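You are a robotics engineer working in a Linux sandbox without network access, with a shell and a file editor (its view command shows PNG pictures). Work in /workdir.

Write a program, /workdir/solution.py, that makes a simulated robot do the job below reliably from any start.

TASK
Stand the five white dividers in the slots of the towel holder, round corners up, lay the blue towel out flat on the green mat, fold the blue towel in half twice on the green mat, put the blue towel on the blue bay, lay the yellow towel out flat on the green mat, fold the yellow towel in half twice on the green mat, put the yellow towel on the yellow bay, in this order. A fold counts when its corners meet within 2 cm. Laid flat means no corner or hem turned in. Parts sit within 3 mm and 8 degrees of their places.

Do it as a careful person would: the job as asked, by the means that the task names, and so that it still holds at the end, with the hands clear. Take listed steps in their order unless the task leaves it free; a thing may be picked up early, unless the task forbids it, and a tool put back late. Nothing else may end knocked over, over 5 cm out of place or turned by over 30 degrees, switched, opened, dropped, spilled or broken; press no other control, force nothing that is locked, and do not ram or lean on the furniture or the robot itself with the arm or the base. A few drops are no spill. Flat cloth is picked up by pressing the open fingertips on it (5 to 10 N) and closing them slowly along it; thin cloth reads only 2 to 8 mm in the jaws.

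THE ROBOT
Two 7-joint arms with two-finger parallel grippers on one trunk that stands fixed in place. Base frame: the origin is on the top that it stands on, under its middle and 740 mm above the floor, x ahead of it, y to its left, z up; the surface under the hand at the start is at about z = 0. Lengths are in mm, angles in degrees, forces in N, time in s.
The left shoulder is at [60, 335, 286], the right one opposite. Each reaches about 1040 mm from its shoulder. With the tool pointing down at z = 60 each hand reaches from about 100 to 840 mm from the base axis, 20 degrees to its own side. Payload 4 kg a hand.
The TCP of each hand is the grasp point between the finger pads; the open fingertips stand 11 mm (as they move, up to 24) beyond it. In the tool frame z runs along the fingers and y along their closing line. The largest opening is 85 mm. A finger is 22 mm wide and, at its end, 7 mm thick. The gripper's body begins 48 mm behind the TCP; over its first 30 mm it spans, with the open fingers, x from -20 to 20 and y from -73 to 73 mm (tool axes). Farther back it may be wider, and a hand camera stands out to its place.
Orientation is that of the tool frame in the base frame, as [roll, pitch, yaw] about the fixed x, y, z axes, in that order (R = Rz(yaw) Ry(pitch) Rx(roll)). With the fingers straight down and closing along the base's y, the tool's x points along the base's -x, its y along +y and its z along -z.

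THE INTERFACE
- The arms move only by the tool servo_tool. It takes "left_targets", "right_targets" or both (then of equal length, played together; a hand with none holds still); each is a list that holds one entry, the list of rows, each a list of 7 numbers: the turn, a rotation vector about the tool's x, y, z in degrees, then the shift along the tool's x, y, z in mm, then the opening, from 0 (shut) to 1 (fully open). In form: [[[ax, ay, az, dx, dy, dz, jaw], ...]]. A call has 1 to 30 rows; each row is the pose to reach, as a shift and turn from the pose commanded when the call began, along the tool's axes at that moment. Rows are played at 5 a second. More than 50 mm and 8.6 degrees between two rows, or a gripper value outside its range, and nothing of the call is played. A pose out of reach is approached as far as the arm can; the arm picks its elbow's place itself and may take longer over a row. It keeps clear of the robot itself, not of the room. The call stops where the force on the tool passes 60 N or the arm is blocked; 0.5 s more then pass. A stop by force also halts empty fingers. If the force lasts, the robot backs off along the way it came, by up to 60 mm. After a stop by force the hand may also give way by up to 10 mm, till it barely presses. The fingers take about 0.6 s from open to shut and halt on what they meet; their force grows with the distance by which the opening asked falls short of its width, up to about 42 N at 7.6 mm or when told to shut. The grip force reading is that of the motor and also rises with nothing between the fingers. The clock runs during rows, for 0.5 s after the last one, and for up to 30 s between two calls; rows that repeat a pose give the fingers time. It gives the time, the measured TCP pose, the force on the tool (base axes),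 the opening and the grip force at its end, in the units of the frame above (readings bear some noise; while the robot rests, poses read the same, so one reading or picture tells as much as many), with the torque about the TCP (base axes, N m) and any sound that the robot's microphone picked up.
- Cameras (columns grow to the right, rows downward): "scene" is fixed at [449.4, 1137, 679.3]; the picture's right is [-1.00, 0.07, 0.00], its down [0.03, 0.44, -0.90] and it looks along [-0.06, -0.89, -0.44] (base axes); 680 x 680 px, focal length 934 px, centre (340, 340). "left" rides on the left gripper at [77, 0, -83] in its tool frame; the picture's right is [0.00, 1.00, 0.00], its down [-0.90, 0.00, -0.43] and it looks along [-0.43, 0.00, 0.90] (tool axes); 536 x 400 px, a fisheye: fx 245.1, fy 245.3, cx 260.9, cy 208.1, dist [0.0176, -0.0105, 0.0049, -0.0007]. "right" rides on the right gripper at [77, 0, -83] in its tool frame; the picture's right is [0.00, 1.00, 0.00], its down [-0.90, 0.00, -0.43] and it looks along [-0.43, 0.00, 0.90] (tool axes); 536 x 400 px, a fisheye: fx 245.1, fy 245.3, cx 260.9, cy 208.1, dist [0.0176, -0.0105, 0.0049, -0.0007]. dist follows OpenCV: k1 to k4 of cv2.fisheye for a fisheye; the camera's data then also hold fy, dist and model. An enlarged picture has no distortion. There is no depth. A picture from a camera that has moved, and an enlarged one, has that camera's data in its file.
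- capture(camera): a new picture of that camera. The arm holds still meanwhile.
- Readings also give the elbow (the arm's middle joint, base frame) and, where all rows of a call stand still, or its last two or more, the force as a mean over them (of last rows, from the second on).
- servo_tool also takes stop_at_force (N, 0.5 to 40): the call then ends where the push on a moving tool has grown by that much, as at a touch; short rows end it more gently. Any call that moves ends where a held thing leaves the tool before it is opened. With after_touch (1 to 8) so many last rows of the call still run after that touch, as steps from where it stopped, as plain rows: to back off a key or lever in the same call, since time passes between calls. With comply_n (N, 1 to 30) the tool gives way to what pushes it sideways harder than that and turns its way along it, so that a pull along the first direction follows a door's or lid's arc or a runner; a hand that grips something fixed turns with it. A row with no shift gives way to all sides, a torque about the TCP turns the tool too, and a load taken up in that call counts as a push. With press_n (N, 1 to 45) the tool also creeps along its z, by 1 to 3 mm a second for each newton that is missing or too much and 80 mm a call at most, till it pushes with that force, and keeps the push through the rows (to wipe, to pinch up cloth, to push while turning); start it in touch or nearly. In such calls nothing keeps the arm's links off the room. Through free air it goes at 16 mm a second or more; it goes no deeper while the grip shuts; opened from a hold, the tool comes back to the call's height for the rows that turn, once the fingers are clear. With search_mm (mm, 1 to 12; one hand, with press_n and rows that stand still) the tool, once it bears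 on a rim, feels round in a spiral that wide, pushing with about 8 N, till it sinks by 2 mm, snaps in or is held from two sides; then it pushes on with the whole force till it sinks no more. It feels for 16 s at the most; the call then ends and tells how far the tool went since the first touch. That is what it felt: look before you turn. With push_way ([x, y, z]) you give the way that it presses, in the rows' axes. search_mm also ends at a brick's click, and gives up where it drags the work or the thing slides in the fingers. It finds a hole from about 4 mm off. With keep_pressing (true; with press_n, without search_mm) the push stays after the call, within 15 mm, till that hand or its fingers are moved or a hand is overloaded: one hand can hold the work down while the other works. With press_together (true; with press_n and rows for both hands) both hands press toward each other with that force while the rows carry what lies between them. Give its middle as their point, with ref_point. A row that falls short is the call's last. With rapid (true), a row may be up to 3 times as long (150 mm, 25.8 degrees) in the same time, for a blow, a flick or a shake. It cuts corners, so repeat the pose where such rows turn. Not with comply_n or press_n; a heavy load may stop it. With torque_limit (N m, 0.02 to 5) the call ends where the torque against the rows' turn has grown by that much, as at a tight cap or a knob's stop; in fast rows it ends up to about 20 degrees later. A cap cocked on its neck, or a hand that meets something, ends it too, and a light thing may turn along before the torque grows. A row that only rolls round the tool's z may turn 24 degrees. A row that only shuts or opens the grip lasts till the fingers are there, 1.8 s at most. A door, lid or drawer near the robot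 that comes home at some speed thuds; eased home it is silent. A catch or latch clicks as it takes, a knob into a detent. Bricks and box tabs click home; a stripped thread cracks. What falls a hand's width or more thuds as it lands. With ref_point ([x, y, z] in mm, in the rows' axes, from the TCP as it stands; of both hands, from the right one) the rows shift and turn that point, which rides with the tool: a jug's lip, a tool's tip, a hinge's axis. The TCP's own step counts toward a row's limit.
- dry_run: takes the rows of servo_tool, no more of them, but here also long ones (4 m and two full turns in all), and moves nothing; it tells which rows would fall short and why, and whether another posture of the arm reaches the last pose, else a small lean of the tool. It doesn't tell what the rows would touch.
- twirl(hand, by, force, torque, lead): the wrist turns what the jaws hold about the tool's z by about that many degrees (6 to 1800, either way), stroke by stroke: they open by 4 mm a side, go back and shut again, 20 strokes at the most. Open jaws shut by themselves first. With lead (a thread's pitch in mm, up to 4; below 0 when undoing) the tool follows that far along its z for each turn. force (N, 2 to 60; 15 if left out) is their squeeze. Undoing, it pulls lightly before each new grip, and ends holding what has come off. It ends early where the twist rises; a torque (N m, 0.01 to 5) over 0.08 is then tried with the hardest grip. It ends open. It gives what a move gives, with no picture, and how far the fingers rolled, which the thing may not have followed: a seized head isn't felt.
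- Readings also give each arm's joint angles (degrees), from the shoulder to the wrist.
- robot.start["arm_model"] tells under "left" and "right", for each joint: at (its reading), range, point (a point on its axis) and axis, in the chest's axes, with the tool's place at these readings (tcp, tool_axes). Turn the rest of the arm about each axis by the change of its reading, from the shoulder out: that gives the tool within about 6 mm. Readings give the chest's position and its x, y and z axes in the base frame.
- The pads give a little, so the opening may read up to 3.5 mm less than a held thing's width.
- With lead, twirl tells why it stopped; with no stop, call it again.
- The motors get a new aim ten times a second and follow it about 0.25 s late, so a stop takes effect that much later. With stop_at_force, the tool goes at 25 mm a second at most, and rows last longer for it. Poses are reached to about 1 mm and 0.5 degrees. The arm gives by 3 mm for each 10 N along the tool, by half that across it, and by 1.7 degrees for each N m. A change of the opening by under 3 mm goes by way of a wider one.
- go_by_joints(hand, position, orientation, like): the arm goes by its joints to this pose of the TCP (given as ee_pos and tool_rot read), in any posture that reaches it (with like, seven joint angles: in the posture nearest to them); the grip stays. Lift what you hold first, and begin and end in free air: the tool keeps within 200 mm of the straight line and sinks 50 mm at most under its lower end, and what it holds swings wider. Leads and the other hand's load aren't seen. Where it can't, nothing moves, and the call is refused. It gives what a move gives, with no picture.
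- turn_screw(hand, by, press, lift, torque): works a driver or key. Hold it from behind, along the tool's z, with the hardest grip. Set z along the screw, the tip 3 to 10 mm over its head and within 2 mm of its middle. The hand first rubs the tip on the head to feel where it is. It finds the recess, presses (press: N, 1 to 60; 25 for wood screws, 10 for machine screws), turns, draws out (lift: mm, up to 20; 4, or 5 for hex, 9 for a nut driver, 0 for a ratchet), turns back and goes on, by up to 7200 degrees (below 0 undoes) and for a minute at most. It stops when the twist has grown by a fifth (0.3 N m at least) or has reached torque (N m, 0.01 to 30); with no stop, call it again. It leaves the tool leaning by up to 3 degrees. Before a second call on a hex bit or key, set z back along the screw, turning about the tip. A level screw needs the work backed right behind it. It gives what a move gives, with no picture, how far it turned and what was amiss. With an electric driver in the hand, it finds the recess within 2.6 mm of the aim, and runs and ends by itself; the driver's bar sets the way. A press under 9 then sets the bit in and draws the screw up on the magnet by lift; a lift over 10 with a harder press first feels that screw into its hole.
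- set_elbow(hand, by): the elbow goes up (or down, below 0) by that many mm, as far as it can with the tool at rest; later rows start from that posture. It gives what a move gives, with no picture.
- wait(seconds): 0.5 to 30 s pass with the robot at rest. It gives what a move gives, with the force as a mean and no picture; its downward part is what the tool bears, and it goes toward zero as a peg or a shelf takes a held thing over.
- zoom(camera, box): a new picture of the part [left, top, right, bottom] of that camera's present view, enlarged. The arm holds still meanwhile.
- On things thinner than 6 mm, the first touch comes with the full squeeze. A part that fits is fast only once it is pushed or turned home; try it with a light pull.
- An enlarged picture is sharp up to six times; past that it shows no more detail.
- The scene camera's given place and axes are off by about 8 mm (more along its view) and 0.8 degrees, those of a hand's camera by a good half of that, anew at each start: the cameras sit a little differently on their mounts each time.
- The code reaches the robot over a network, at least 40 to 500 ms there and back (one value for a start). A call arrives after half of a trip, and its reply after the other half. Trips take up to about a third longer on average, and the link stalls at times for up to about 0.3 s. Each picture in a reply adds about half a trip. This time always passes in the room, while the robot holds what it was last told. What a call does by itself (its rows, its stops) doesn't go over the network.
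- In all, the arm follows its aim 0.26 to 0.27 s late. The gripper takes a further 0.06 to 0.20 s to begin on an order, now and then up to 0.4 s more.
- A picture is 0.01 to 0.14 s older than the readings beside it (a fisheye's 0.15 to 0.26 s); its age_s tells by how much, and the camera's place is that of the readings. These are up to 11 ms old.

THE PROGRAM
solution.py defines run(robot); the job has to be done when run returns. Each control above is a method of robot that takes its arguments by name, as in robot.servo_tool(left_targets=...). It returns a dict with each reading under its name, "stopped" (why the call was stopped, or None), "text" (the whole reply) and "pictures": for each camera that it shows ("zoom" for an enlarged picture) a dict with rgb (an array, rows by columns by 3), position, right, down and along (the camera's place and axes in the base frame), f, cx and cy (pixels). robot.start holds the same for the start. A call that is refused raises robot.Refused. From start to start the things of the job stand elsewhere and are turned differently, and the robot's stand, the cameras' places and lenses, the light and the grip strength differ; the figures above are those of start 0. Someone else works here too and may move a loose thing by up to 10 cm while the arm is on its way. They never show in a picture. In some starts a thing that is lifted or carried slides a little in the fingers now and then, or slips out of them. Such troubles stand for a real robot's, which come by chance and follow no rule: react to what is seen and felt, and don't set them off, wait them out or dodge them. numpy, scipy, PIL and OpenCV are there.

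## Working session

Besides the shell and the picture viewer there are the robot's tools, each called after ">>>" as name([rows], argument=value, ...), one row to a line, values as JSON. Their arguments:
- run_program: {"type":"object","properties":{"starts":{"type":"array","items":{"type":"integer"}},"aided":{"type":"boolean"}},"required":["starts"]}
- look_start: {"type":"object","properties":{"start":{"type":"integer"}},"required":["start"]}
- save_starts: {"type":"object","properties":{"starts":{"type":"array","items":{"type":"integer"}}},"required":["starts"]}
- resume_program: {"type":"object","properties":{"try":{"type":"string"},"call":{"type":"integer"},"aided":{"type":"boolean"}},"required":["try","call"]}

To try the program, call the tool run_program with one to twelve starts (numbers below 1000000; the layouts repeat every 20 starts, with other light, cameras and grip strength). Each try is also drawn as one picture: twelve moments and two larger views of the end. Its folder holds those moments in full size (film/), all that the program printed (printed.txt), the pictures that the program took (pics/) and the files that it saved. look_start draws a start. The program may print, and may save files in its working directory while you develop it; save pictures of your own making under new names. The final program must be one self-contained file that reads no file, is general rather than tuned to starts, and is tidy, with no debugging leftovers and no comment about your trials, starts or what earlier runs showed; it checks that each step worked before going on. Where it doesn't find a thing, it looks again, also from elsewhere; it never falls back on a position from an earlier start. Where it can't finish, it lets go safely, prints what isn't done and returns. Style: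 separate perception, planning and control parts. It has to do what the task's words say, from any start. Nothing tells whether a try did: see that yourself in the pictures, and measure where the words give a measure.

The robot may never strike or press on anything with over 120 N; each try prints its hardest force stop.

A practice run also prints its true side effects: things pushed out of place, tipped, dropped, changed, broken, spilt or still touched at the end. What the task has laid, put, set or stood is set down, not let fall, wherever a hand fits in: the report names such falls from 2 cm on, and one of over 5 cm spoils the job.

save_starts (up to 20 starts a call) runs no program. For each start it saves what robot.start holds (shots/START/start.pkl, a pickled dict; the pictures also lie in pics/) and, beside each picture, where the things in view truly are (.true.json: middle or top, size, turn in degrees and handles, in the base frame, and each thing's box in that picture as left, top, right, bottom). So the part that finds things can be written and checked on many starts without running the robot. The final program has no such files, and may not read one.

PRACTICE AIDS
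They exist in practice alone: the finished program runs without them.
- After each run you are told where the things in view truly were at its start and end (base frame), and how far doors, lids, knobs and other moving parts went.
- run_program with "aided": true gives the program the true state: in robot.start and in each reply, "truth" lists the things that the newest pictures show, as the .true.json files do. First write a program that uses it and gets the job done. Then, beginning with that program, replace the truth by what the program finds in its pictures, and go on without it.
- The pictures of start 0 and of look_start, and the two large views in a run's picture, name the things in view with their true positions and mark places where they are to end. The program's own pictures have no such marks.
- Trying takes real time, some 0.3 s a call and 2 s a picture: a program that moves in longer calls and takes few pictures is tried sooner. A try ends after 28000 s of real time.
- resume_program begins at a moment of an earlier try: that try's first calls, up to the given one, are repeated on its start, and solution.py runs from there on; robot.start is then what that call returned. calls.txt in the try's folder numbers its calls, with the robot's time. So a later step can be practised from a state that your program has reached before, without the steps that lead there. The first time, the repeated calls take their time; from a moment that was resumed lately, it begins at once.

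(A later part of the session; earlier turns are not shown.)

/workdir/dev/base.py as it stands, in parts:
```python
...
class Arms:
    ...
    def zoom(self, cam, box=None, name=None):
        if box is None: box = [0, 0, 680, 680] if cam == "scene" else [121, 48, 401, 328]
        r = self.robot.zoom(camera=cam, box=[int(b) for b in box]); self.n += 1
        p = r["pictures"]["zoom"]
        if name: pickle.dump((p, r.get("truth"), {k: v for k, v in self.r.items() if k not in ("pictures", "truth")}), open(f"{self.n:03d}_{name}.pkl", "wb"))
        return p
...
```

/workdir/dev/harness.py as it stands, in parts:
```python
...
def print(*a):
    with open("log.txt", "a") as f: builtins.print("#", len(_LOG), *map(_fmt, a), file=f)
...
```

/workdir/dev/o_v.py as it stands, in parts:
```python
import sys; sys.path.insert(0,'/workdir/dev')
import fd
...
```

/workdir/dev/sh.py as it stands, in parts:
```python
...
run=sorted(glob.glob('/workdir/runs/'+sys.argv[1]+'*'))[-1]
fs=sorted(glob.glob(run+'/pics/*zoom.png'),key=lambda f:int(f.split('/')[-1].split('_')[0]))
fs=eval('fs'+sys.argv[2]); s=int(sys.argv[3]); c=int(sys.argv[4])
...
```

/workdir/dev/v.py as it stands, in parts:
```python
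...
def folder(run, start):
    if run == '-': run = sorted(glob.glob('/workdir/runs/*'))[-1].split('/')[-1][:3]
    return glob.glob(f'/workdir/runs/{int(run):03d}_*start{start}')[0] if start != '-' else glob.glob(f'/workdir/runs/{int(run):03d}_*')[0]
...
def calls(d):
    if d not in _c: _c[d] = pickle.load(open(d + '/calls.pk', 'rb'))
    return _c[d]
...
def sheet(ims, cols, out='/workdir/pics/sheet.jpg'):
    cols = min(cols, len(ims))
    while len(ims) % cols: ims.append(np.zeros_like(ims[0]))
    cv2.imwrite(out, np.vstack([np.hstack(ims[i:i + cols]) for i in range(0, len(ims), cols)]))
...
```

>>> run_program(starts=[100,101,102,103,104,105,106,107,108,109,110,111])

```text
start 100: the program ran to its end; ended at 1580 s after 554 calls; force stops 0; side effects: none; picture: runs/099_start100/film.png
truly, at the start (base frame, mm): white divider middle [599.0, -442.0, 44.0], turned 18.0 degrees; white divider middle [586.0, -402.0, 44.0], turned 18.0 degrees; white divider middle [573.0, -362.0, 44.0], turned 18.0 degrees; white divider middle [560.0, -322.0, 44.0], turned 18.0 degrees; white divider middle [547.0, -282.0, 44.0], turned 18.0 degrees; blue towel middle [281.0, 348.0, 23.0], its own corners [[221.0, 386.0, 3.0], [297.0, 330.0, 4.0], [364.0, 234.0, 12.0], [226.0, 411.0, 38.0]], 27% lying open; green mat top [365.0, 60.0, 0.0], turned -90.0 degrees; blue bay top [305.0, -237.0, 12.0], turned -90.0 degrees; yellow towel middle [481.0, 348.0, 23.0], its own corners [[421.0, 386.0, 3.0], [497.0, 330.0, 4.0], [566.0, 236.0, 12.0], [426.0, 409.0, 37.0]], 27% lying open; yellow bay top [305.0, -433.0, 12.0], turned -90.0 degrees; wooden towel holder middle [315.0, -335.0, 13.0], turned -90.0 degrees
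truly, at the end (base frame, mm): white divider middle [310.0, -531.0, 50.0], turned 0.0 degrees; white divider middle [408.0, -433.0, 50.0], turned 90.0 degrees; white divider middle [310.0, -335.0, 50.0], turned 0.0 degrees; white divider middle [408.0, -238.0, 50.0], turned 90.0 degrees; white divider middle [310.0, -141.0, 50.0], turned 0.0 degrees; blue towel middle [304.0, -238.0, 24.0], its own corners [[246.0, -299.0, 15.0], [246.0, -302.0, 38.0], [230.0, -297.0, 20.0], [237.0, -301.0, 20.0]], 28% lying open; green mat top [365.0, 60.0, 0.0], turned -90.0 degrees; blue bay top [305.0, -238.0, 12.0], turned -90.0 degrees; yellow towel middle [305.0, -431.0, 23.0], its own corners [[245.0, -496.0, 15.0], [234.0, -494.0, 22.0], [238.0, -492.0, 28.0], [248.0, -494.0, 36.0]], 27% lying open; yellow bay top [305.0, -433.0, 12.0], turned -90.0 degrees; divider stand middle [573.0, -362.0, 9.0], turned 18.0 degrees; wooden towel holder middle [315.0, -335.0, 13.0], turned -90.0 degrees
blue towel: its layers do not lie smooth, starting over
blue towel: it hangs doubled

start 101: the program ran to its end; ended at 1928 s after 674 calls; force stops 0; side effects: none; picture: runs/099_start101/film.png
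truly, at the start (base frame, mm): white divider middle [578.0, -422.0, 44.0], turned -9.0 degrees; white divider middle [584.0, -380.0, 44.0], turned -9.0 degrees; white divider middle [591.0, -339.0, 44.0], turned -9.0 degrees; white divider middle [598.0, -297.0, 44.0], turned -9.0 degrees; white divider middle [605.0, -256.0, 44.0], turned -9.0 degrees; blue towel middle [281.0, 348.0, 23.0], its own corners [[221.0, 386.0, 3.0], [297.0, 330.0, 4.0], [364.0, 234.0, 12.0], [226.0, 411.0, 38.0]], 27% lying open; green mat top [365.0, 60.0, 0.0], turned -90.0 degrees; blue bay top [305.0, -237.0, 12.0], turned -90.0 degrees; yellow towel middle [481.0, 348.0, 23.0], its own corners [[421.0, 386.0, 3.0], [497.0, 330.0, 4.0], [566.0, 236.0, 12.0], [426.0, 409.0, 37.0]], 27% lying open; yellow bay top [305.0, -433.0, 12.0], turned -90.0 degrees; wooden towel holder middle [315.0, -335.0, 13.0], turned -90.0 degrees; divider stand middle [591.0, -339.0, 9.0], turned -9.0 degrees
truly, at the end (base frame, mm): white divider middle [310.0, -530.0, 50.0], turned 0.0 degrees; white divider middle [408.0, -432.0, 50.0], turned 90.0 degrees; white divider middle [310.0, -335.0, 50.0], turned 0.0 degrees; white divider middle [408.0, -238.0, 50.0], turned 90.0 degrees; white divider middle [312.0, -140.0, 50.0], turned 0.0 degrees; blue towel middle [306.0, -235.0, 24.0], its own corners [[249.0, -304.0, 15.0], [237.0, -301.0, 25.0], [241.0, -290.0, 29.0], [246.0, -297.0, 34.0]], 27% lying open; green mat top [365.0, 60.0, 0.0], turned -90.0 degrees; blue bay top [305.0, -237.0, 12.0], turned -90.0 degrees; yellow towel middle [302.0, -427.0, 24.0], its own corners [[241.0, -498.0, 26.0], [249.0, -493.0, 33.0], [246.0, -491.0, 15.0], [237.0, -496.0, 21.0]], 26% lying open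; yellow bay top [305.0, -432.0, 12.0], turned -90.0 degrees; divider stand middle [591.0, -339.0, 9.0], turned -9.0 degrees; wooden towel holder middle [315.0, -335.0, 13.0], turned -90.0 degrees
blue towel: the fold is not even, starting over
blue towel: it hangs doubled
yellow towel: the fold is not even, starting over
yellow towel: it hangs doubled
yellow towel: the fold is not even, starting over

start 102: the program ran to its end; ended at 889 s after 390 calls; force stops 0; side effects: none; picture: runs/099_start102/film.png
truly, at the start (base frame, mm): white divider middle [542.0, -426.0, 44.0], turned -4.0 degrees; white divider middle [545.0, -384.0, 44.0], turned -4.0 degrees; white divider middle [548.0, -342.0, 44.0], turned -4.0 degrees; white divider middle [551.0, -300.0, 44.0], turned -4.0 degrees; white divider middle [553.0, -258.0, 44.0], turned -4.0 degrees; blue towel middle [281.0, 348.0, 23.0], its own corners [[221.0, 386.0, 3.0], [297.0, 330.0, 4.0], [364.0, 234.0, 12.0], [226.0, 411.0, 38.0]], 27% lying open; green mat top [365.0, 60.0, 0.0], turned -90.0 degrees; blue bay top [305.0, -237.0, 12.0], turned -90.0 degrees; yellow towel middle [481.0, 348.0, 23.0], its own corners [[421.0, 386.0, 3.0], [497.0, 330.0, 4.0], [566.0, 236.0, 12.0], [426.0, 409.0, 37.0]], 27% lying open; yellow bay top [305.0, -433.0, 12.0], turned -90.0 degrees; divider stand middle [548.0, -342.0, 9.0], turned -4.0 degrees; wooden towel holder middle [315.0, -335.0, 13.0], turned -90.0 degrees
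truly, at the end (base frame, mm): white divider middle [311.0, -531.0, 50.0], turned 0.0 degrees; white divider middle [408.0, -433.0, 50.0], turned 90.0 degrees; white divider middle [311.0, -336.0, 50.0], turned 0.0 degrees; white divider middle [408.0, -239.0, 50.0], turned 90.0 degrees; white divider middle [311.0, -140.0, 50.0], turned 0.0 degrees; blue towel middle [300.0, -233.0, 24.0], its own corners [[235.0, -298.0, 15.0], [245.0, -301.0, 36.0], [230.0, -300.0, 20.0], [240.0, -299.0, 20.0]], 26% lying open; green mat top [365.0, 60.0, 0.0], turned -90.0 degrees; blue bay top [305.0, -238.0, 12.0], turned -90.0 degrees; yellow towel middle [306.0, -431.0, 24.0], its own corners [[251.0, -489.0, 15.0], [238.0, -495.0, 21.0], [234.0, -493.0, 26.0], [248.0, -495.0, 40.0]], 27% lying open; yellow bay top [305.0, -433.0, 12.0], turned -90.0 degrees; divider stand middle [548.0, -342.0, 9.0], turned -4.0 degrees; wooden towel holder middle [315.0, -336.0, 13.0], turned -90.0 degrees

start 103: the program ran to its end; ended at 960 s after 404 calls; force stops 0; side effects: none; picture: runs/099_start103/film.png
truly, at the start (base frame, mm): white divider middle [599.0, -400.0, 44.0], turned -1.0 degrees; white divider middle [600.0, -358.0, 44.0], turned -1.0 degrees; white divider middle [600.0, -316.0, 44.0], turned -1.0 degrees; white divider middle [601.0, -274.0, 44.0], turned -1.0 degrees; white divider middle [602.0, -232.0, 44.0], turned -1.0 degrees; blue towel middle [281.0, 348.0, 23.0], its own corners [[221.0, 386.0, 3.0], [297.0, 330.0, 4.0], [364.0, 234.0, 12.0], [226.0, 411.0, 38.0]], 27% lying open; green mat top [365.0, 60.0, 0.0], turned -90.0 degrees; blue bay top [305.0, -237.0, 12.0], turned -90.0 degrees; yellow towel middle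 [481.0, 348.0, 23.0], its own corners [[421.0, 386.0, 3.0], [497.0, 330.0, 4.0], [566.0, 236.0, 12.0], [426.0, 409.0, 37.0]], 27% lying open; yellow bay top [305.0, -433.0, 12.0], turned -90.0 degrees; divider stand middle [600.0, -316.0, 9.0], turned -1.0 degrees; wooden towel holder middle [315.0, -335.0, 13.0], turned -90.0 degrees
truly, at the end (base frame, mm): white divider middle [311.0, -530.0, 50.0], turned 0.0 degrees; white divider middle [408.0, -432.0, 50.0], turned 90.0 degrees; white divider middle [310.0, -335.0, 50.0], turned 0.0 degrees; white divider middle [408.0, -237.0, 50.0], turned 90.0 degrees; white divider middle [312.0, -140.0, 50.0], turned 0.0 degrees; blue towel middle [302.0, -233.0, 24.0], its own corners [[238.0, -301.0, 15.0], [243.0, -297.0, 21.0], [230.0, -292.0, 25.0], [246.0, -298.0, 34.0]], 26% lying open; green mat top [365.0, 60.0, 0.0], turned -90.0 degrees; blue bay top [305.0, -238.0, 12.0], turned -90.0 degrees; yellow towel middle [311.0, -424.0, 27.0], its own corners [[253.0, -453.0, 15.0], [255.0, -484.0, 33.0], [243.0, -493.0, 20.0], [245.0, -488.0, 15.0]], 27% lying open; yellow bay top [305.0, -433.0, 12.0], turned -90.0 degrees; wooden towel holder middle [315.0, -335.0, 13.0], turned -90.0 degrees; divider stand middle [600.0, -316.0, 9.0], turned -1.0 degrees
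divider: stopped in row 1 (right hand): the held thing left the tool; the commanded pose is now the measured one

start 104: the program ran to its end; ended at 1744 s after 657 calls; force stops 0; side effects: none; picture: runs/099_start104/film.png
truly, at the start (base frame, mm): white divider middle [559.0, -425.0, 44.0], turned 7.0 degrees; white divider middle [554.0, -383.0, 44.0], turned 7.0 degrees; white divider middle [548.0, -342.0, 44.0], turned 7.0 degrees; white divider middle [543.0, -300.0, 44.0], turned 7.0 degrees; white divider middle [538.0, -258.0, 44.0], turned 7.0 degrees; blue towel middle [281.0, 348.0, 23.0], its own corners [[221.0, 386.0, 3.0], [297.0, 330.0, 4.0], [364.0, 234.0, 12.0], [226.0, 411.0, 38.0]], 27% lying open; green mat top [365.0, 60.0, 0.0], turned -90.0 degrees; blue bay top [305.0, -237.0, 12.0], turned -90.0 degrees; yellow towel middle [481.0, 348.0, 23.0], its own corners [[421.0, 386.0, 3.0], [497.0, 330.0, 4.0], [566.0, 236.0, 12.0], [426.0, 409.0, 37.0]], 27% lying open; yellow bay top [305.0, -433.0, 12.0], turned -90.0 degrees; divider stand middle [548.0, -342.0, 9.0], turned 7.0 degrees; wooden towel holder middle [315.0, -335.0, 13.0], turned -90.0 degrees
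truly, at the end (base frame, mm): white divider middle [311.0, -530.0, 50.0], turned 0.0 degrees; white divider middle [408.0, -433.0, 50.0], turned 90.0 degrees; white divider middle [311.0, -335.0, 50.0], turned 0.0 degrees; white divider middle [408.0, -238.0, 50.0], turned 90.0 degrees; white divider middle [311.0, -139.0, 50.0], turned 0.0 degrees; blue towel middle [304.0, -233.0, 23.0], its own corners [[246.0, -294.0, 15.0], [235.0, -296.0, 20.0], [237.0, -300.0, 28.0], [248.0, -293.0, 34.0]], 27% lying open; green mat top [365.0, 60.0, 0.0], turned -90.0 degrees; blue bay top [305.0, -237.0, 12.0], turned -90.0 degrees; yellow towel middle [313.0, -429.0, 25.0], its own corners [[255.0, -496.0, 15.0], [257.0, -494.0, 35.0], [243.0, -494.0, 21.0], [253.0, -497.0, 20.0]], 28% lying open; yellow bay top [305.0, -432.0, 12.0], turned -90.0 degrees; divider stand middle [548.0, -342.0, 9.0], turned 7.0 degrees; wooden towel holder middle [315.0, -335.0, 13.0], turned -90.0 degrees
yellow towel: its layers do not lie smooth, starting over
yellow towel: it trails too near the holder
yellow towel: the fold is not even, starting over

start 105: the program ran to its end; ended at 1888 s after 701 calls; force stops 0; side effects: none; picture: runs/099_start105/film.png
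truly, at the start (base frame, mm): white divider middle [565.0, -410.0, 44.0], turned -21.0 degrees; white divider middle [580.0, -370.0, 44.0], turned -21.0 degrees; white divider middle [595.0, -331.0, 44.0], turned -21.0 degrees; white divider middle [610.0, -292.0, 44.0], turned -21.0 degrees; white divider middle [624.0, -253.0, 44.0], turned -21.0 degrees; blue towel middle [281.0, 348.0, 23.0], its own corners [[221.0, 386.0, 3.0], [297.0, 330.0, 4.0], [364.0, 234.0, 12.0], [226.0, 411.0, 38.0]], 27% lying open; green mat top [365.0, 60.0, 0.0], turned -90.0 degrees; blue bay top [305.0, -237.0, 12.0], turned -90.0 degrees; yellow towel middle [481.0, 348.0, 23.0], its own corners [[421.0, 386.0, 3.0], [497.0, 330.0, 4.0], [566.0, 236.0, 12.0], [426.0, 409.0, 37.0]], 27% lying open; yellow bay top [305.0, -433.0, 12.0], turned -90.0 degrees; divider stand middle [595.0, -331.0, 9.0], turned -21.0 degrees; wooden towel holder middle [315.0, -335.0, 13.0], turned -90.0 degrees
truly, at the end (base frame, mm): white divider middle [311.0, -530.0, 50.0], turned 0.0 degrees; white divider middle [408.0, -434.0, 50.0], turned 90.0 degrees; white divider middle [311.0, -335.0, 50.0], turned 0.0 degrees; white divider middle [408.0, -238.0, 50.0], turned 90.0 degrees; white divider middle [312.0, -140.0, 50.0], turned 0.0 degrees; blue towel middle [305.0, -237.0, 24.0], its own corners [[238.0, -293.0, 27.0], [234.0, -301.0, 15.0], [245.0, -295.0, 15.0], [247.0, -297.0, 37.0]], 27% lying open; green mat top [365.0, 60.0, 0.0], turned -90.0 degrees; blue bay top [305.0, -238.0, 12.0], turned -90.0 degrees; yellow towel middle [303.0, -431.0, 23.0], its own corners [[243.0, -491.0, 17.0], [234.0, -492.0, 23.0], [235.0, -493.0, 29.0], [247.0, -494.0, 37.0]], 27% lying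 open; yellow bay top [305.0, -433.0, 12.0], turned -90.0 degrees; divider stand middle [595.0, -331.0, 9.0], turned -21.0 degrees; wooden towel holder middle [315.0, -335.0, 13.0], turned -90.0 degrees
blue towel: its corners have drifted apart, starting over
blue towel: the fold is not even, starting over
blue towel: its layers do not lie smooth, starting over
blue towel: it hangs doubled

start 106: the program ran to its end; ended at 1227 s after 492 calls; force stops 0; side effects: none; picture: runs/099_start106/film.png
truly, at the start (base frame, mm): white divider middle [557.0, -441.0, 44.0], turned -6.0 degrees; white divider middle [561.0, -399.0, 44.0], turned -6.0 degrees; white divider middle [566.0, -358.0, 44.0], turned -6.0 degrees; white divider middle [570.0, -316.0, 44.0], turned -6.0 degrees; white divider middle [575.0, -274.0, 44.0], turned -6.0 degrees; blue towel middle [281.0, 348.0, 23.0], its own corners [[221.0, 386.0, 3.0], [297.0, 330.0, 4.0], [364.0, 234.0, 12.0], [226.0, 411.0, 38.0]], 27% lying open; green mat top [365.0, 60.0, 0.0], turned -90.0 degrees; blue bay top [305.0, -237.0, 12.0], turned -90.0 degrees; yellow towel middle [481.0, 348.0, 23.0], its own corners [[421.0, 386.0, 3.0], [497.0, 330.0, 4.0], [566.0, 236.0, 12.0], [426.0, 409.0, 37.0]], 27% lying open; yellow bay top [305.0, -433.0, 12.0], turned -90.0 degrees; divider stand middle [566.0, -358.0, 9.0], turned -6.0 degrees; wooden towel holder middle [315.0, -335.0, 13.0], turned -90.0 degrees
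truly, at the end (base frame, mm): white divider middle [311.0, -531.0, 50.0], turned 0.0 degrees; white divider middle [407.0, -434.0, 50.0], turned 90.0 degrees; white divider middle [310.0, -336.0, 50.0], turned 0.0 degrees; white divider middle [408.0, -238.0, 50.0], turned 90.0 degrees; white divider middle [312.0, -140.0, 50.0], turned 0.0 degrees; blue towel middle [307.0, -239.0, 24.0], its own corners [[249.0, -296.0, 15.0], [242.0, -293.0, 35.0], [232.0, -292.0, 21.0], [236.0, -300.0, 19.0]], 26% lying open; green mat top [365.0, 60.0, 0.0], turned -90.0 degrees; blue bay top [305.0, -238.0, 12.0], turned -90.0 degrees; yellow towel middle [307.0, -430.0, 23.0], its own corners [[251.0, -495.0, 15.0], [237.0, -496.0, 22.0], [243.0, -495.0, 30.0], [248.0, -493.0, 35.0]], 26% lying open; yellow bay top [305.0, -433.0, 12.0], turned -90.0 degrees; divider stand middle [566.0, -358.0, 9.0], turned -6.0 degrees; wooden towel holder middle [315.0, -336.0, 13.0], turned -90.0 degrees
yellow towel: the fold is not even, starting over
yellow towel: it hangs doubled

start 107: the program ran to its end; ended at 950 s after 408 calls; force stops 0; side effects: none; picture: runs/099_start107/film.png
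truly, at the start (base frame, mm): white divider middle [558.0, -388.0, 44.0], turned -11.0 degrees; white divider middle [566.0, -346.0, 44.0], turned -11.0 degrees; white divider middle [574.0, -305.0, 44.0], turned -11.0 degrees; white divider middle [582.0, -264.0, 44.0], turned -11.0 degrees; white divider middle [590.0, -223.0, 44.0], turned -11.0 degrees; blue towel middle [281.0, 348.0, 23.0], its own corners [[221.0, 386.0, 3.0], [297.0, 330.0, 4.0], [364.0, 234.0, 12.0], [226.0, 411.0, 38.0]], 27% lying open; green mat top [365.0, 60.0, 0.0], turned -90.0 degrees; blue bay top [305.0, -237.0, 12.0], turned -90.0 degrees; yellow towel middle [481.0, 348.0, 23.0], its own corners [[421.0, 386.0, 3.0], [497.0, 330.0, 4.0], [566.0, 236.0, 12.0], [426.0, 409.0, 37.0]], 27% lying open; yellow bay top [305.0, -433.0, 12.0], turned -90.0 degrees; divider stand middle [574.0, -305.0, 9.0], turned -11.0 degrees; wooden towel holder middle [315.0, -335.0, 13.0], turned -90.0 degrees
truly, at the end (base frame, mm): white divider middle [312.0, -531.0, 50.0], turned 0.0 degrees; white divider middle [409.0, -432.0, 50.0], turned 90.0 degrees; white divider middle [312.0, -336.0, 50.0], turned 0.0 degrees; white divider middle [409.0, -237.0, 50.0], turned 90.0 degrees; white divider middle [311.0, -140.0, 50.0], turned 0.0 degrees; blue towel middle [303.0, -236.0, 24.0], its own corners [[243.0, -303.0, 18.0], [235.0, -302.0, 26.0], [234.0, -289.0, 28.0], [244.0, -297.0, 33.0]], 28% lying open; green mat top [365.0, 60.0, 0.0], turned -90.0 degrees; blue bay top [306.0, -238.0, 12.0], turned -90.0 degrees; yellow towel middle [307.0, -430.0, 26.0], its own corners [[244.0, -478.0, 15.0], [246.0, -491.0, 36.0], [236.0, -489.0, 23.0], [234.0, -496.0, 15.0]], 27% lying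 open; yellow bay top [306.0, -433.0, 12.0], turned -90.0 degrees; divider stand middle [574.0, -305.0, 9.0], turned -11.0 degrees; wooden towel holder middle [316.0, -335.0, 13.0], turned -90.0 degrees

start 108: the program ran to its end; ended at 989 s after 402 calls; force stops 0; side effects: none; picture: runs/099_start108/film.png
truly, at the start (base frame, mm): white divider middle [612.0, -402.0, 44.0], turned 11.0 degrees; white divider middle [604.0, -361.0, 44.0], turned 11.0 degrees; white divider middle [596.0, -320.0, 44.0], turned 11.0 degrees; white divider middle [588.0, -279.0, 44.0], turned 11.0 degrees; white divider middle [580.0, -238.0, 44.0], turned 11.0 degrees; blue towel middle [281.0, 348.0, 23.0], its own corners [[221.0, 386.0, 3.0], [297.0, 330.0, 4.0], [364.0, 234.0, 12.0], [226.0, 411.0, 38.0]], 27% lying open; green mat top [365.0, 60.0, 0.0], turned -90.0 degrees; blue bay top [305.0, -237.0, 12.0], turned -90.0 degrees; yellow towel middle [481.0, 348.0, 23.0], its own corners [[421.0, 386.0, 3.0], [497.0, 330.0, 4.0], [566.0, 236.0, 12.0], [426.0, 409.0, 37.0]], 27% lying open; yellow bay top [305.0, -433.0, 12.0], turned -90.0 degrees; divider stand middle [596.0, -320.0, 9.0], turned 11.0 degrees; wooden towel holder middle [315.0, -335.0, 13.0], turned -90.0 degrees
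truly, at the end (base frame, mm): white divider middle [312.0, -530.0, 50.0], turned 0.0 degrees; white divider middle [408.0, -433.0, 50.0], turned 90.0 degrees; white divider middle [312.0, -335.0, 50.0], turned 0.0 degrees; white divider middle [408.0, -238.0, 50.0], turned 90.0 degrees; white divider middle [312.0, -140.0, 50.0], turned 0.0 degrees; blue towel middle [309.0, -237.0, 24.0], its own corners [[258.0, -298.0, 15.0], [247.0, -302.0, 31.0], [247.0, -307.0, 20.0], [245.0, -303.0, 15.0]], 26% lying open; green mat top [365.0, 60.0, 0.0], turned -90.0 degrees; blue bay top [305.0, -238.0, 12.0], turned -90.0 degrees; yellow towel middle [304.0, -430.0, 24.0], its own corners [[241.0, -495.0, 16.0], [235.0, -492.0, 26.0], [230.0, -485.0, 27.0], [246.0, -493.0, 34.0]], 28% lying open; yellow bay top [305.0, -433.0, 12.0], turned -90.0 degrees; wooden towel holder middle [315.0, -335.0, 13.0], turned -90.0 degrees; divider stand middle [596.0, -320.0, 9.0], turned 11.0 degrees
blue towel: the pinch missed a layer

start 109: the program ran to its end; ended at 1408 s after 555 calls; force stops 0; side effects: none; picture: runs/099_start109/film.png
truly, at the start (base frame, mm): white divider middle [580.0, -417.0, 44.0], turned 13.0 degrees; white divider middle [571.0, -376.0, 44.0], turned 13.0 degrees; white divider middle [562.0, -335.0, 44.0], turned 13.0 degrees; white divider middle [553.0, -294.0, 44.0], turned 13.0 degrees; white divider middle [544.0, -253.0, 44.0], turned 13.0 degrees; blue towel middle [281.0, 348.0, 23.0], its own corners [[221.0, 386.0, 3.0], [297.0, 330.0, 4.0], [364.0, 234.0, 12.0], [226.0, 411.0, 38.0]], 27% lying open; green mat top [365.0, 60.0, 0.0], turned -90.0 degrees; blue bay top [305.0, -237.0, 12.0], turned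 -90.0 degrees; yellow towel middle [481.0, 348.0, 23.0], its own corners [[421.0, 386.0, 3.0], [497.0, 330.0, 4.0], [566.0, 236.0, 12.0], [426.0, 409.0, 37.0]], 27% lying open; yellow bay top [305.0, -433.0, 12.0], turned -90.0 degrees; divider stand middle [562.0, -335.0, 9.0], turned 13.0 degrees; wooden towel holder middle [315.0, -335.0, 13.0], turned -90.0 degrees
truly, at the end (base frame, mm): white divider middle [312.0, -531.0, 50.0], turned 0.0 degrees; white divider middle [409.0, -433.0, 50.0], turned 90.0 degrees; white divider middle [311.0, -336.0, 50.0], turned 0.0 degrees; white divider middle [409.0, -238.0, 50.0], turned 90.0 degrees; white divider middle [311.0, -140.0, 50.0], turned 0.0 degrees; blue towel middle [306.0, -236.0, 23.0], its own corners [[247.0, -300.0, 15.0], [236.0, -302.0, 22.0], [241.0, -298.0, 30.0], [249.0, -298.0, 37.0]], 27% lying open; green mat top [365.0, 60.0, 0.0], turned -90.0 degrees; blue bay top [306.0, -238.0, 12.0], turned -90.0 degrees; yellow towel middle [309.0, -428.0, 25.0], its own corners [[235.0, -488.0, 22.0], [245.0, -488.0, 19.0], [239.0, -484.0, 15.0], [247.0, -492.0, 34.0]], 26% lying open; yellow bay top [306.0, -433.0, 12.0], turned -90.0 degrees; divider stand middle [562.0, -335.0, 9.0], turned 13.0 degrees; wooden towel holder middle [316.0, -335.0, 13.0], turned -90.0 degrees
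yellow towel: its corners have drifted apart, starting over
yellow towel: the pinch missed a layer

start 110: the program ran to its end; ended at 1106 s after 454 calls; force stops 0; side effects: none; picture: runs/099_start110/film.png
truly, at the start (base frame, mm): white divider middle [570.0, -441.0, 44.0], turned 3.0 degrees; white divider middle [567.0, -399.0, 44.0], turned 3.0 degrees; white divider middle [565.0, -357.0, 44.0], turned 3.0 degrees; white divider middle [562.0, -315.0, 44.0], turned 3.0 degrees; white divider middle [560.0, -273.0, 44.0], turned 3.0 degrees; blue towel middle [281.0, 348.0, 23.0], its own corners [[221.0, 386.0, 3.0], [297.0, 330.0, 4.0], [364.0, 234.0, 12.0], [226.0, 411.0, 38.0]], 27% lying open; green mat top [365.0, 60.0, 0.0], turned -90.0 degrees; blue bay top [305.0, -237.0, 12.0], turned -90.0 degrees; yellow towel middle [481.0, 348.0, 23.0], its own corners [[421.0, 386.0, 3.0], [497.0, 330.0, 4.0], [566.0, 236.0, 12.0], [426.0, 409.0, 37.0]], 27% lying open; yellow bay top [305.0, -433.0, 12.0], turned -90.0 degrees; divider stand middle [565.0, -357.0, 9.0], turned 3.0 degrees; wooden towel holder middle [315.0, -335.0, 13.0], turned -90.0 degrees
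truly, at the end (base frame, mm): white divider middle [311.0, -530.0, 50.0], turned 0.0 degrees; white divider middle [408.0, -432.0, 50.0], turned 90.0 degrees; white divider middle [312.0, -335.0, 50.0], turned 0.0 degrees; white divider middle [409.0, -238.0, 50.0], turned 90.0 degrees; white divider middle [311.0, -140.0, 50.0], turned 0.0 degrees; blue towel middle [307.0, -237.0, 24.0], its own corners [[257.0, -310.0, 15.0], [241.0, -306.0, 21.0], [245.0, -298.0, 28.0], [246.0, -299.0, 36.0]], 27% lying open; green mat top [365.0, 60.0, 0.0], turned -90.0 degrees; blue bay top [306.0, -237.0, 12.0], turned -90.0 degrees; yellow towel middle [307.0, -430.0, 23.0], its own corners [[251.0, -489.0, 15.0], [236.0, -493.0, 17.0], [235.0, -489.0, 22.0], [248.0, -494.0, 34.0]], 28% lying open; yellow bay top [305.0, -432.0, 12.0], turned -90.0 degrees; divider stand middle [565.0, -357.0, 9.0], turned 3.0 degrees; wooden towel holder middle [315.0, -335.0, 13.0], turned -90.0 degrees

start 111: the program ran to its end; ended at 1427 s after 968 calls; force stops 0; side effects: none; picture: runs/099_start111/film.png
truly, at the start (base frame, mm): white divider middle [594.0, -413.0, 44.0], turned 6.0 degrees; white divider middle [589.0, -371.0, 44.0], turned 6.0 degrees; white divider middle [585.0, -329.0, 44.0], turned 6.0 degrees; white divider middle [580.0, -288.0, 44.0], turned 6.0 degrees; white divider middle [576.0, -246.0, 44.0], turned 6.0 degrees; blue towel middle [281.0, 348.0, 23.0], its own corners [[221.0, 386.0, 3.0], [297.0, 330.0, 4.0], [364.0, 234.0, 12.0], [226.0, 411.0, 38.0]], 27% lying open; green mat top [365.0, 60.0, 0.0], turned -90.0 degrees; blue bay top [305.0, -237.0, 12.0], turned -90.0 degrees; yellow towel middle [481.0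, 348.0, 23.0], its own corners [[421.0, 386.0, 3.0], [497.0, 330.0, 4.0], [566.0, 236.0, 12.0], [426.0, 409.0, 37.0]], 27% lying open; yellow bay top [305.0, -433.0, 12.0], turned -90.0 degrees; divider stand middle [585.0, -329.0, 9.0], turned 6.0 degrees; wooden towel holder middle [315.0, -335.0, 13.0], turned -90.0 degrees
truly, at the end (base frame, mm): white divider middle [497.0, -472.0, 50.0], turned 8.0 degrees; white divider middle [312.0, -530.0, 50.0], turned 0.0 degrees; white divider middle [408.0, -433.0, 50.0], turned 90.0 degrees; white divider middle [311.0, -335.0, 50.0], turned 0.0 degrees; white divider middle [408.0, -238.0, 50.0], turned 90.0 degrees; blue towel middle [281.0, 348.0, 23.0], its own corners [[221.0, 386.0, 3.0], [297.0, 330.0, 4.0], [364.0, 234.0, 12.0], [226.0, 411.0, 38.0]], 27% lying open; green mat top [365.0, 60.0, 0.0], turned -90.0 degrees; blue bay top [305.0, -238.0, 12.0], turned -90.0 degrees; yellow towel middle [481.0, 348.0, 23.0], its own corners [[421.0, 386.0, 3.0], [497.0, 330.0, 4.0], [566.0, 236.0, 12.0], [426.0, 409.0, 37.0]], 27% lying open; yellow bay top [305.0, -433.0, 12.0], turned -90.0 degrees; divider stand middle [585.0, -329.0, 9.0], turned 6.0 degrees; wooden towel holder middle [315.0, -335.0, 13.0], turned -90.0 degrees
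divider: stopped in row 11 (right hand): the held thing left the tool; the commanded pose is now the measured one
divider: no more dividers are in view
divider: no more dividers are in view
divider: no more dividers are in view
divider: no more dividers are in view
divider: no more dividers are in view
divider: no more dividers are in view
divider: no more dividers are in view
divider: no more dividers are in view
divider: no more dividers are in view
divider: no more dividers are in view
divider: no more dividers are in view
divider: no more dividers are in view
divider: no more dividers are in view
divider: no more dividers are in view
Stopping: a divider could not be stood in its slot. Not done: stand the dividers in the holder; fold the blue towel and put it on its bay; fold the yellow towel and put it on its bay.
```

View /workdir/runs/099_start111/film.png

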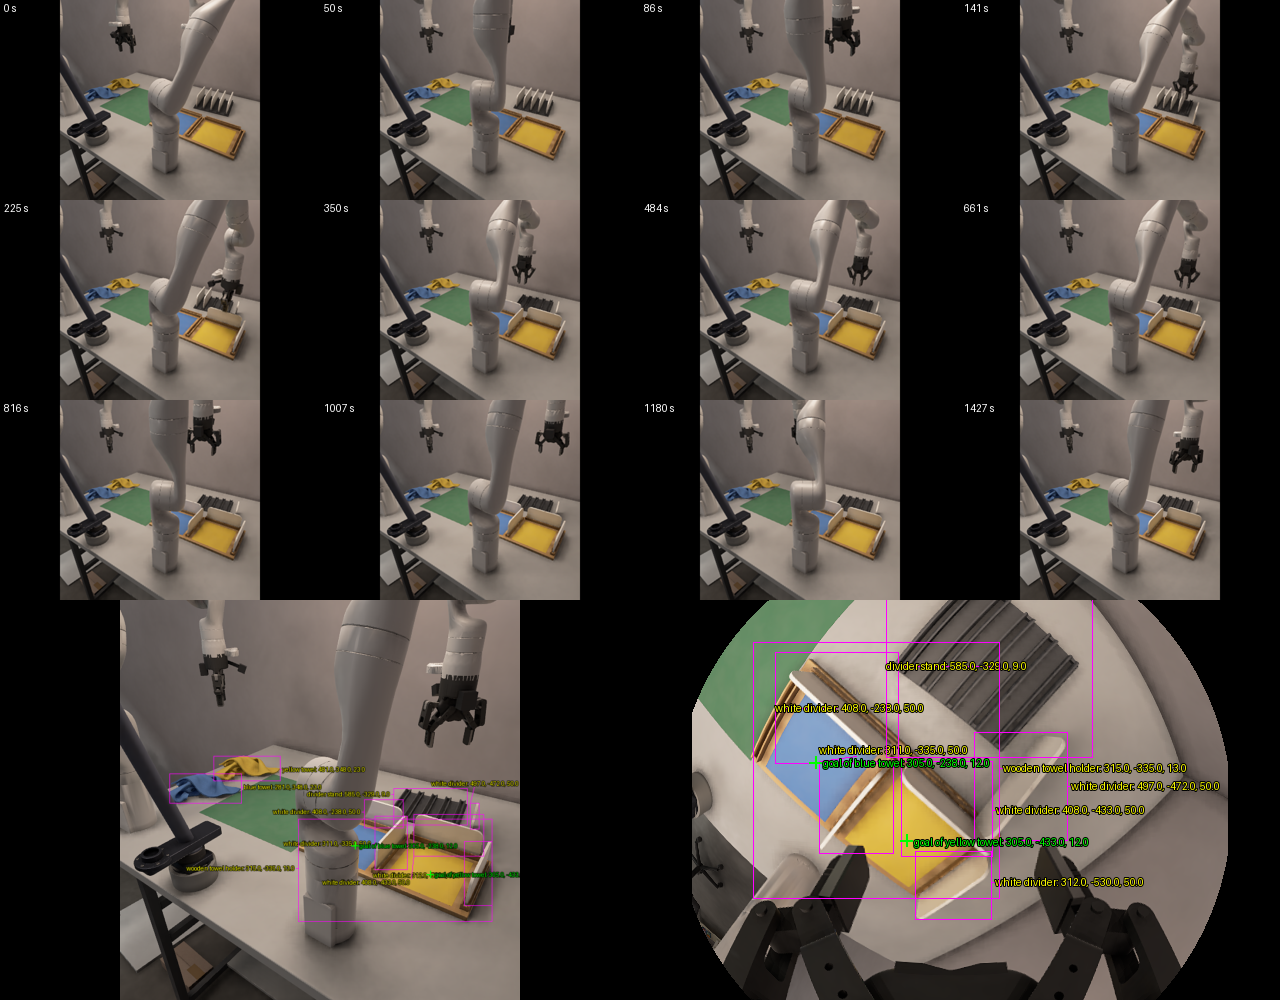

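```bash
cd /workdir; ls runs/099_start111/pics | grep png | sed -n '1,60p' | tr '\n' ' '; grep -n -B12 -A25 "left the tool\|stopped" runs/099_start111/calls.txt | head -60; ls runs/099_start103/pics | grep png | tail -5
```

```text
000_left.png 000_right.png 000_scene.png 006_zoom.png 009_zoom.png 013_zoom.png 016_zoom.png 020_zoom.png 024_zoom.png 028_zoom.png 031_zoom.png 038_zoom.png 042_zoom.png 045_zoom.png 049_zoom.png 053_zoom.png 057_zoom.png 064_zoom.png 067_zoom.png 071_zoom.png 084_zoom.png 087_zoom.png 091_zoom.png 095_zoom.png 098_zoom.png 1001_zoom.png 1004_zoom.png 1007_zoom.png 1010_zoom.png 1013_zoom.png 1016_zoom.png 1019_zoom.png 1022_zoom.png 1025_zoom.png 1028_zoom.png 102_zoom.png 1031_zoom.png 113_zoom.png 121_zoom.png 128_zoom.png 132_zoom.png 142_zoom.png 157_zoom.png 164_zoom.png 167_zoom.png 176_zoom.png 191_zoom.png 198_zoom.png 201_zoom.png 211_zoom.png 219_zoom.png 225_zoom.png 229_zoom.png 232_zoom.png 235_zoom.png 238_zoom.png 241_zoom.png 245_zoom.png 248_zoom.png 251_zoom.png 425_zoom.png
432_zoom.png
437_zoom.png
456_zoom.png
460_zoom.png
```

```bash
cd /workdir; cat > dev/pp.py <<'E'
"""pp.py size cols RUN:START:n,n  (numbers of picture files; negative = from the end)"""
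import sys, glob, cv2, numpy as np
sys.path.insert(0,'/workdir/dev'); from v import sheet, folder
size,cols=int(sys.argv[1]),int(sys.argv[2]); ims=[]
for spec in sys.argv[3:]:
    run,starts,ns=spec.split(':')
    for s in starts.split(','):
        fs=sorted(glob.glob(folder(run,s)+'/pics/*zoom.png'),key=lambda f:int(f.split('/')[-1].split('_')[0]))
        for n in map(int,ns.split(',')):
            f=fs[n] if n<0 else [f for f in fs if int(f.split('/')[-1].split('_')[0])==n][0]
            im=cv2.imread(f); im=np.clip(im*(235/np.percentile(im,99)),0,255).astype(np.uint8); im=cv2.resize(im,(size,size),interpolation=cv2.INTER_AREA)
            cv2.putText(im,f"{s} {f.split('/')[-1][:-9]}",(4,14),0,0.5,(0,0,255),1); ims.append(im)
sheet(ims,cols)
E
python3 dev/pp.py 380 4 099:111:84,87,91,95,132,157,245,248; cat runs/099_start111/pics/087_zoom.json; sed -n 66,90p runs/099_start111/calls.txt | tr '\n' ';'
```

```text
{"position": [422.3, -521.9, 232.2], "right": [0.0095, -1.0, 0.0001], "down": [-0.9026, -0.0085, 0.4304], "along": [-0.4304, -0.0042, -0.9026], "f": 309.6, "cx": 267.5, "cy": 423.6, "age_s": 0.179}66 112.4 s zoom;67 114.0 s servo_tool;68 115.4 s wait;69 115.7 s zoom;70 119.4 s servo_tool;71 120.7 s wait;72 121.0 s zoom;73 124.4 s servo_tool;74 125.7 s wait;75 126.1 s zoom;76 129.5 s servo_tool;77 130.8 s wait;78 131.2 s zoom;79 132.8 s servo_tool;80 134.2 s wait;81 134.5 s zoom;82 136.7 s servo_tool;83 139.5 s servo_tool;84 140.8 s servo_tool;85 142.0 s servo_tool;86 143.9 s servo_tool;87 146.0 s servo_tool;88 149.2 s servo_tool;89 150.6 s wait;90 150.9 s zoom;
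```

View /workdir/pics/sheet.jpg

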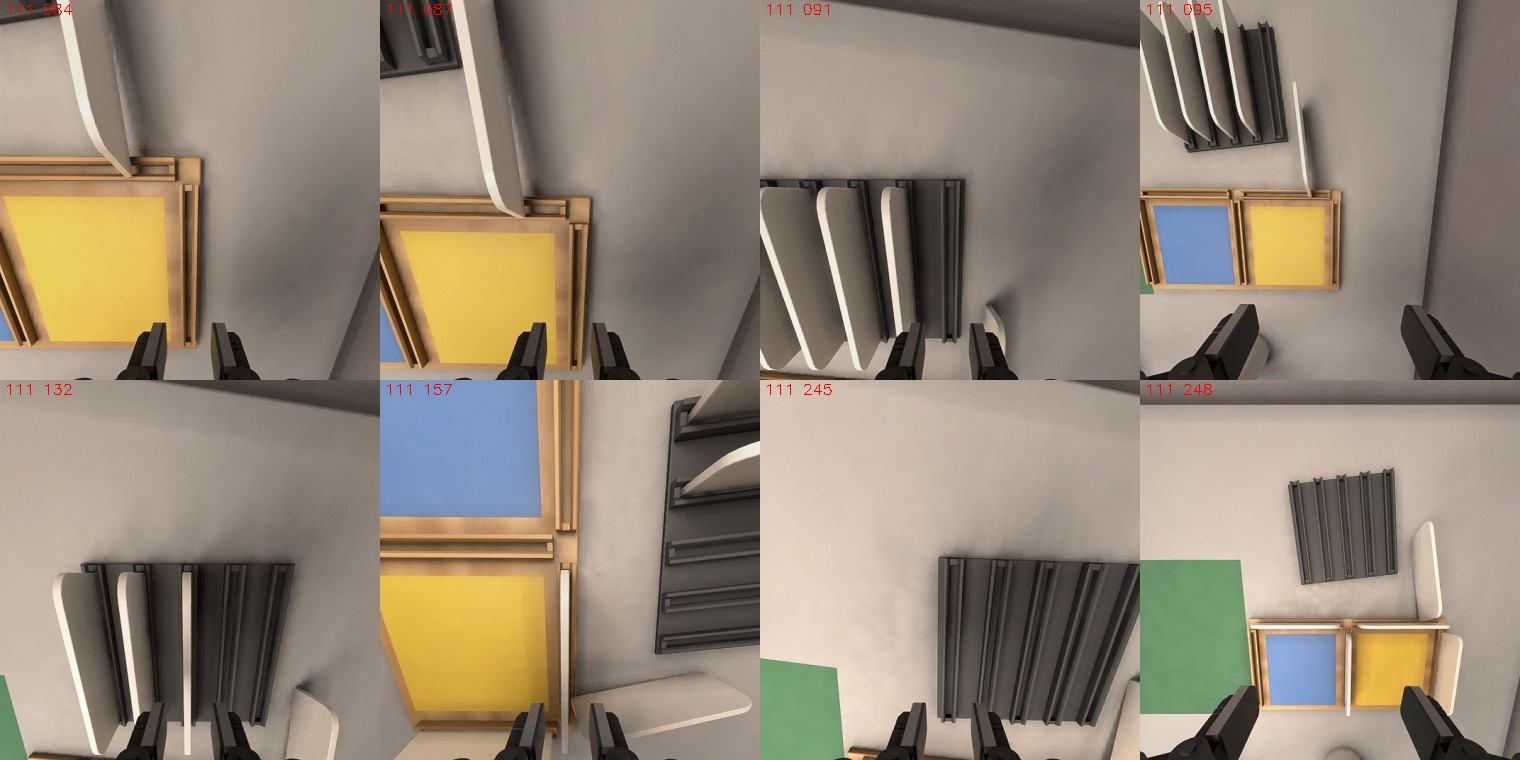

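```bash
cd /workdir; python3 dev/pp.py 500 3 099:103,107,109:-1 099:103,107,109:-2; python3 - <<'E'
import sys,glob; sys.path.insert(0,'/workdir/dev')
from v import calls
import numpy as np
I=lambda a:' '.join(','.join(str(int(round(x))) for x in r) for r in np.atleast_2d(a))
for d in sorted(glob.glob('/workdir/runs/098*')):
    log=calls(d)[0]
    for n,(name,where,kw,r) in enumerate(log,1):
        if 'press_n' in kw and '_put_away' in where and min(r['left_opening'],r['right_opening'])<13.05:
            t=min([t for t in r['truth'] if 'own_corners' in t],key=lambda t:abs(t['centre'][1]))
            c=np.array(t['own_corners'])-r['right_ee_pos']
            print(d[-2:],n,r['right_opening'],r['left_opening'],I(c[np.argsort(c[:,2])]))
E
```

```text
83 230 10.9 9.2 1,-13,-20 5,-19,-20 2,-18,-11 -7,-18,15
83 507 14.1 12.1 -1,-22,-29 -10,-26,-17 -5,-14,-6 0,-20,16
84 409 10.4 11.0 3,-28,-19 -11,-33,-18 -11,-27,-9 -2,-31,20
84 424 14.9 12.5 -11,-37,-17 -1,-24,-9 -13,-32,-8 -13,-31,23
86 492 12.0 14.0 -5,-22,-22 -16,-22,-21 -16,-35,-4 2,-29,20
91 258 12.7 13.1 -10,-21,-24 2,-9,-24 -5,-19,-10 -2,-12,14
91 273 15.1 13.0 -3,-17,-20 -1,-23,-20 2,-10,-15 -2,-12,16
```

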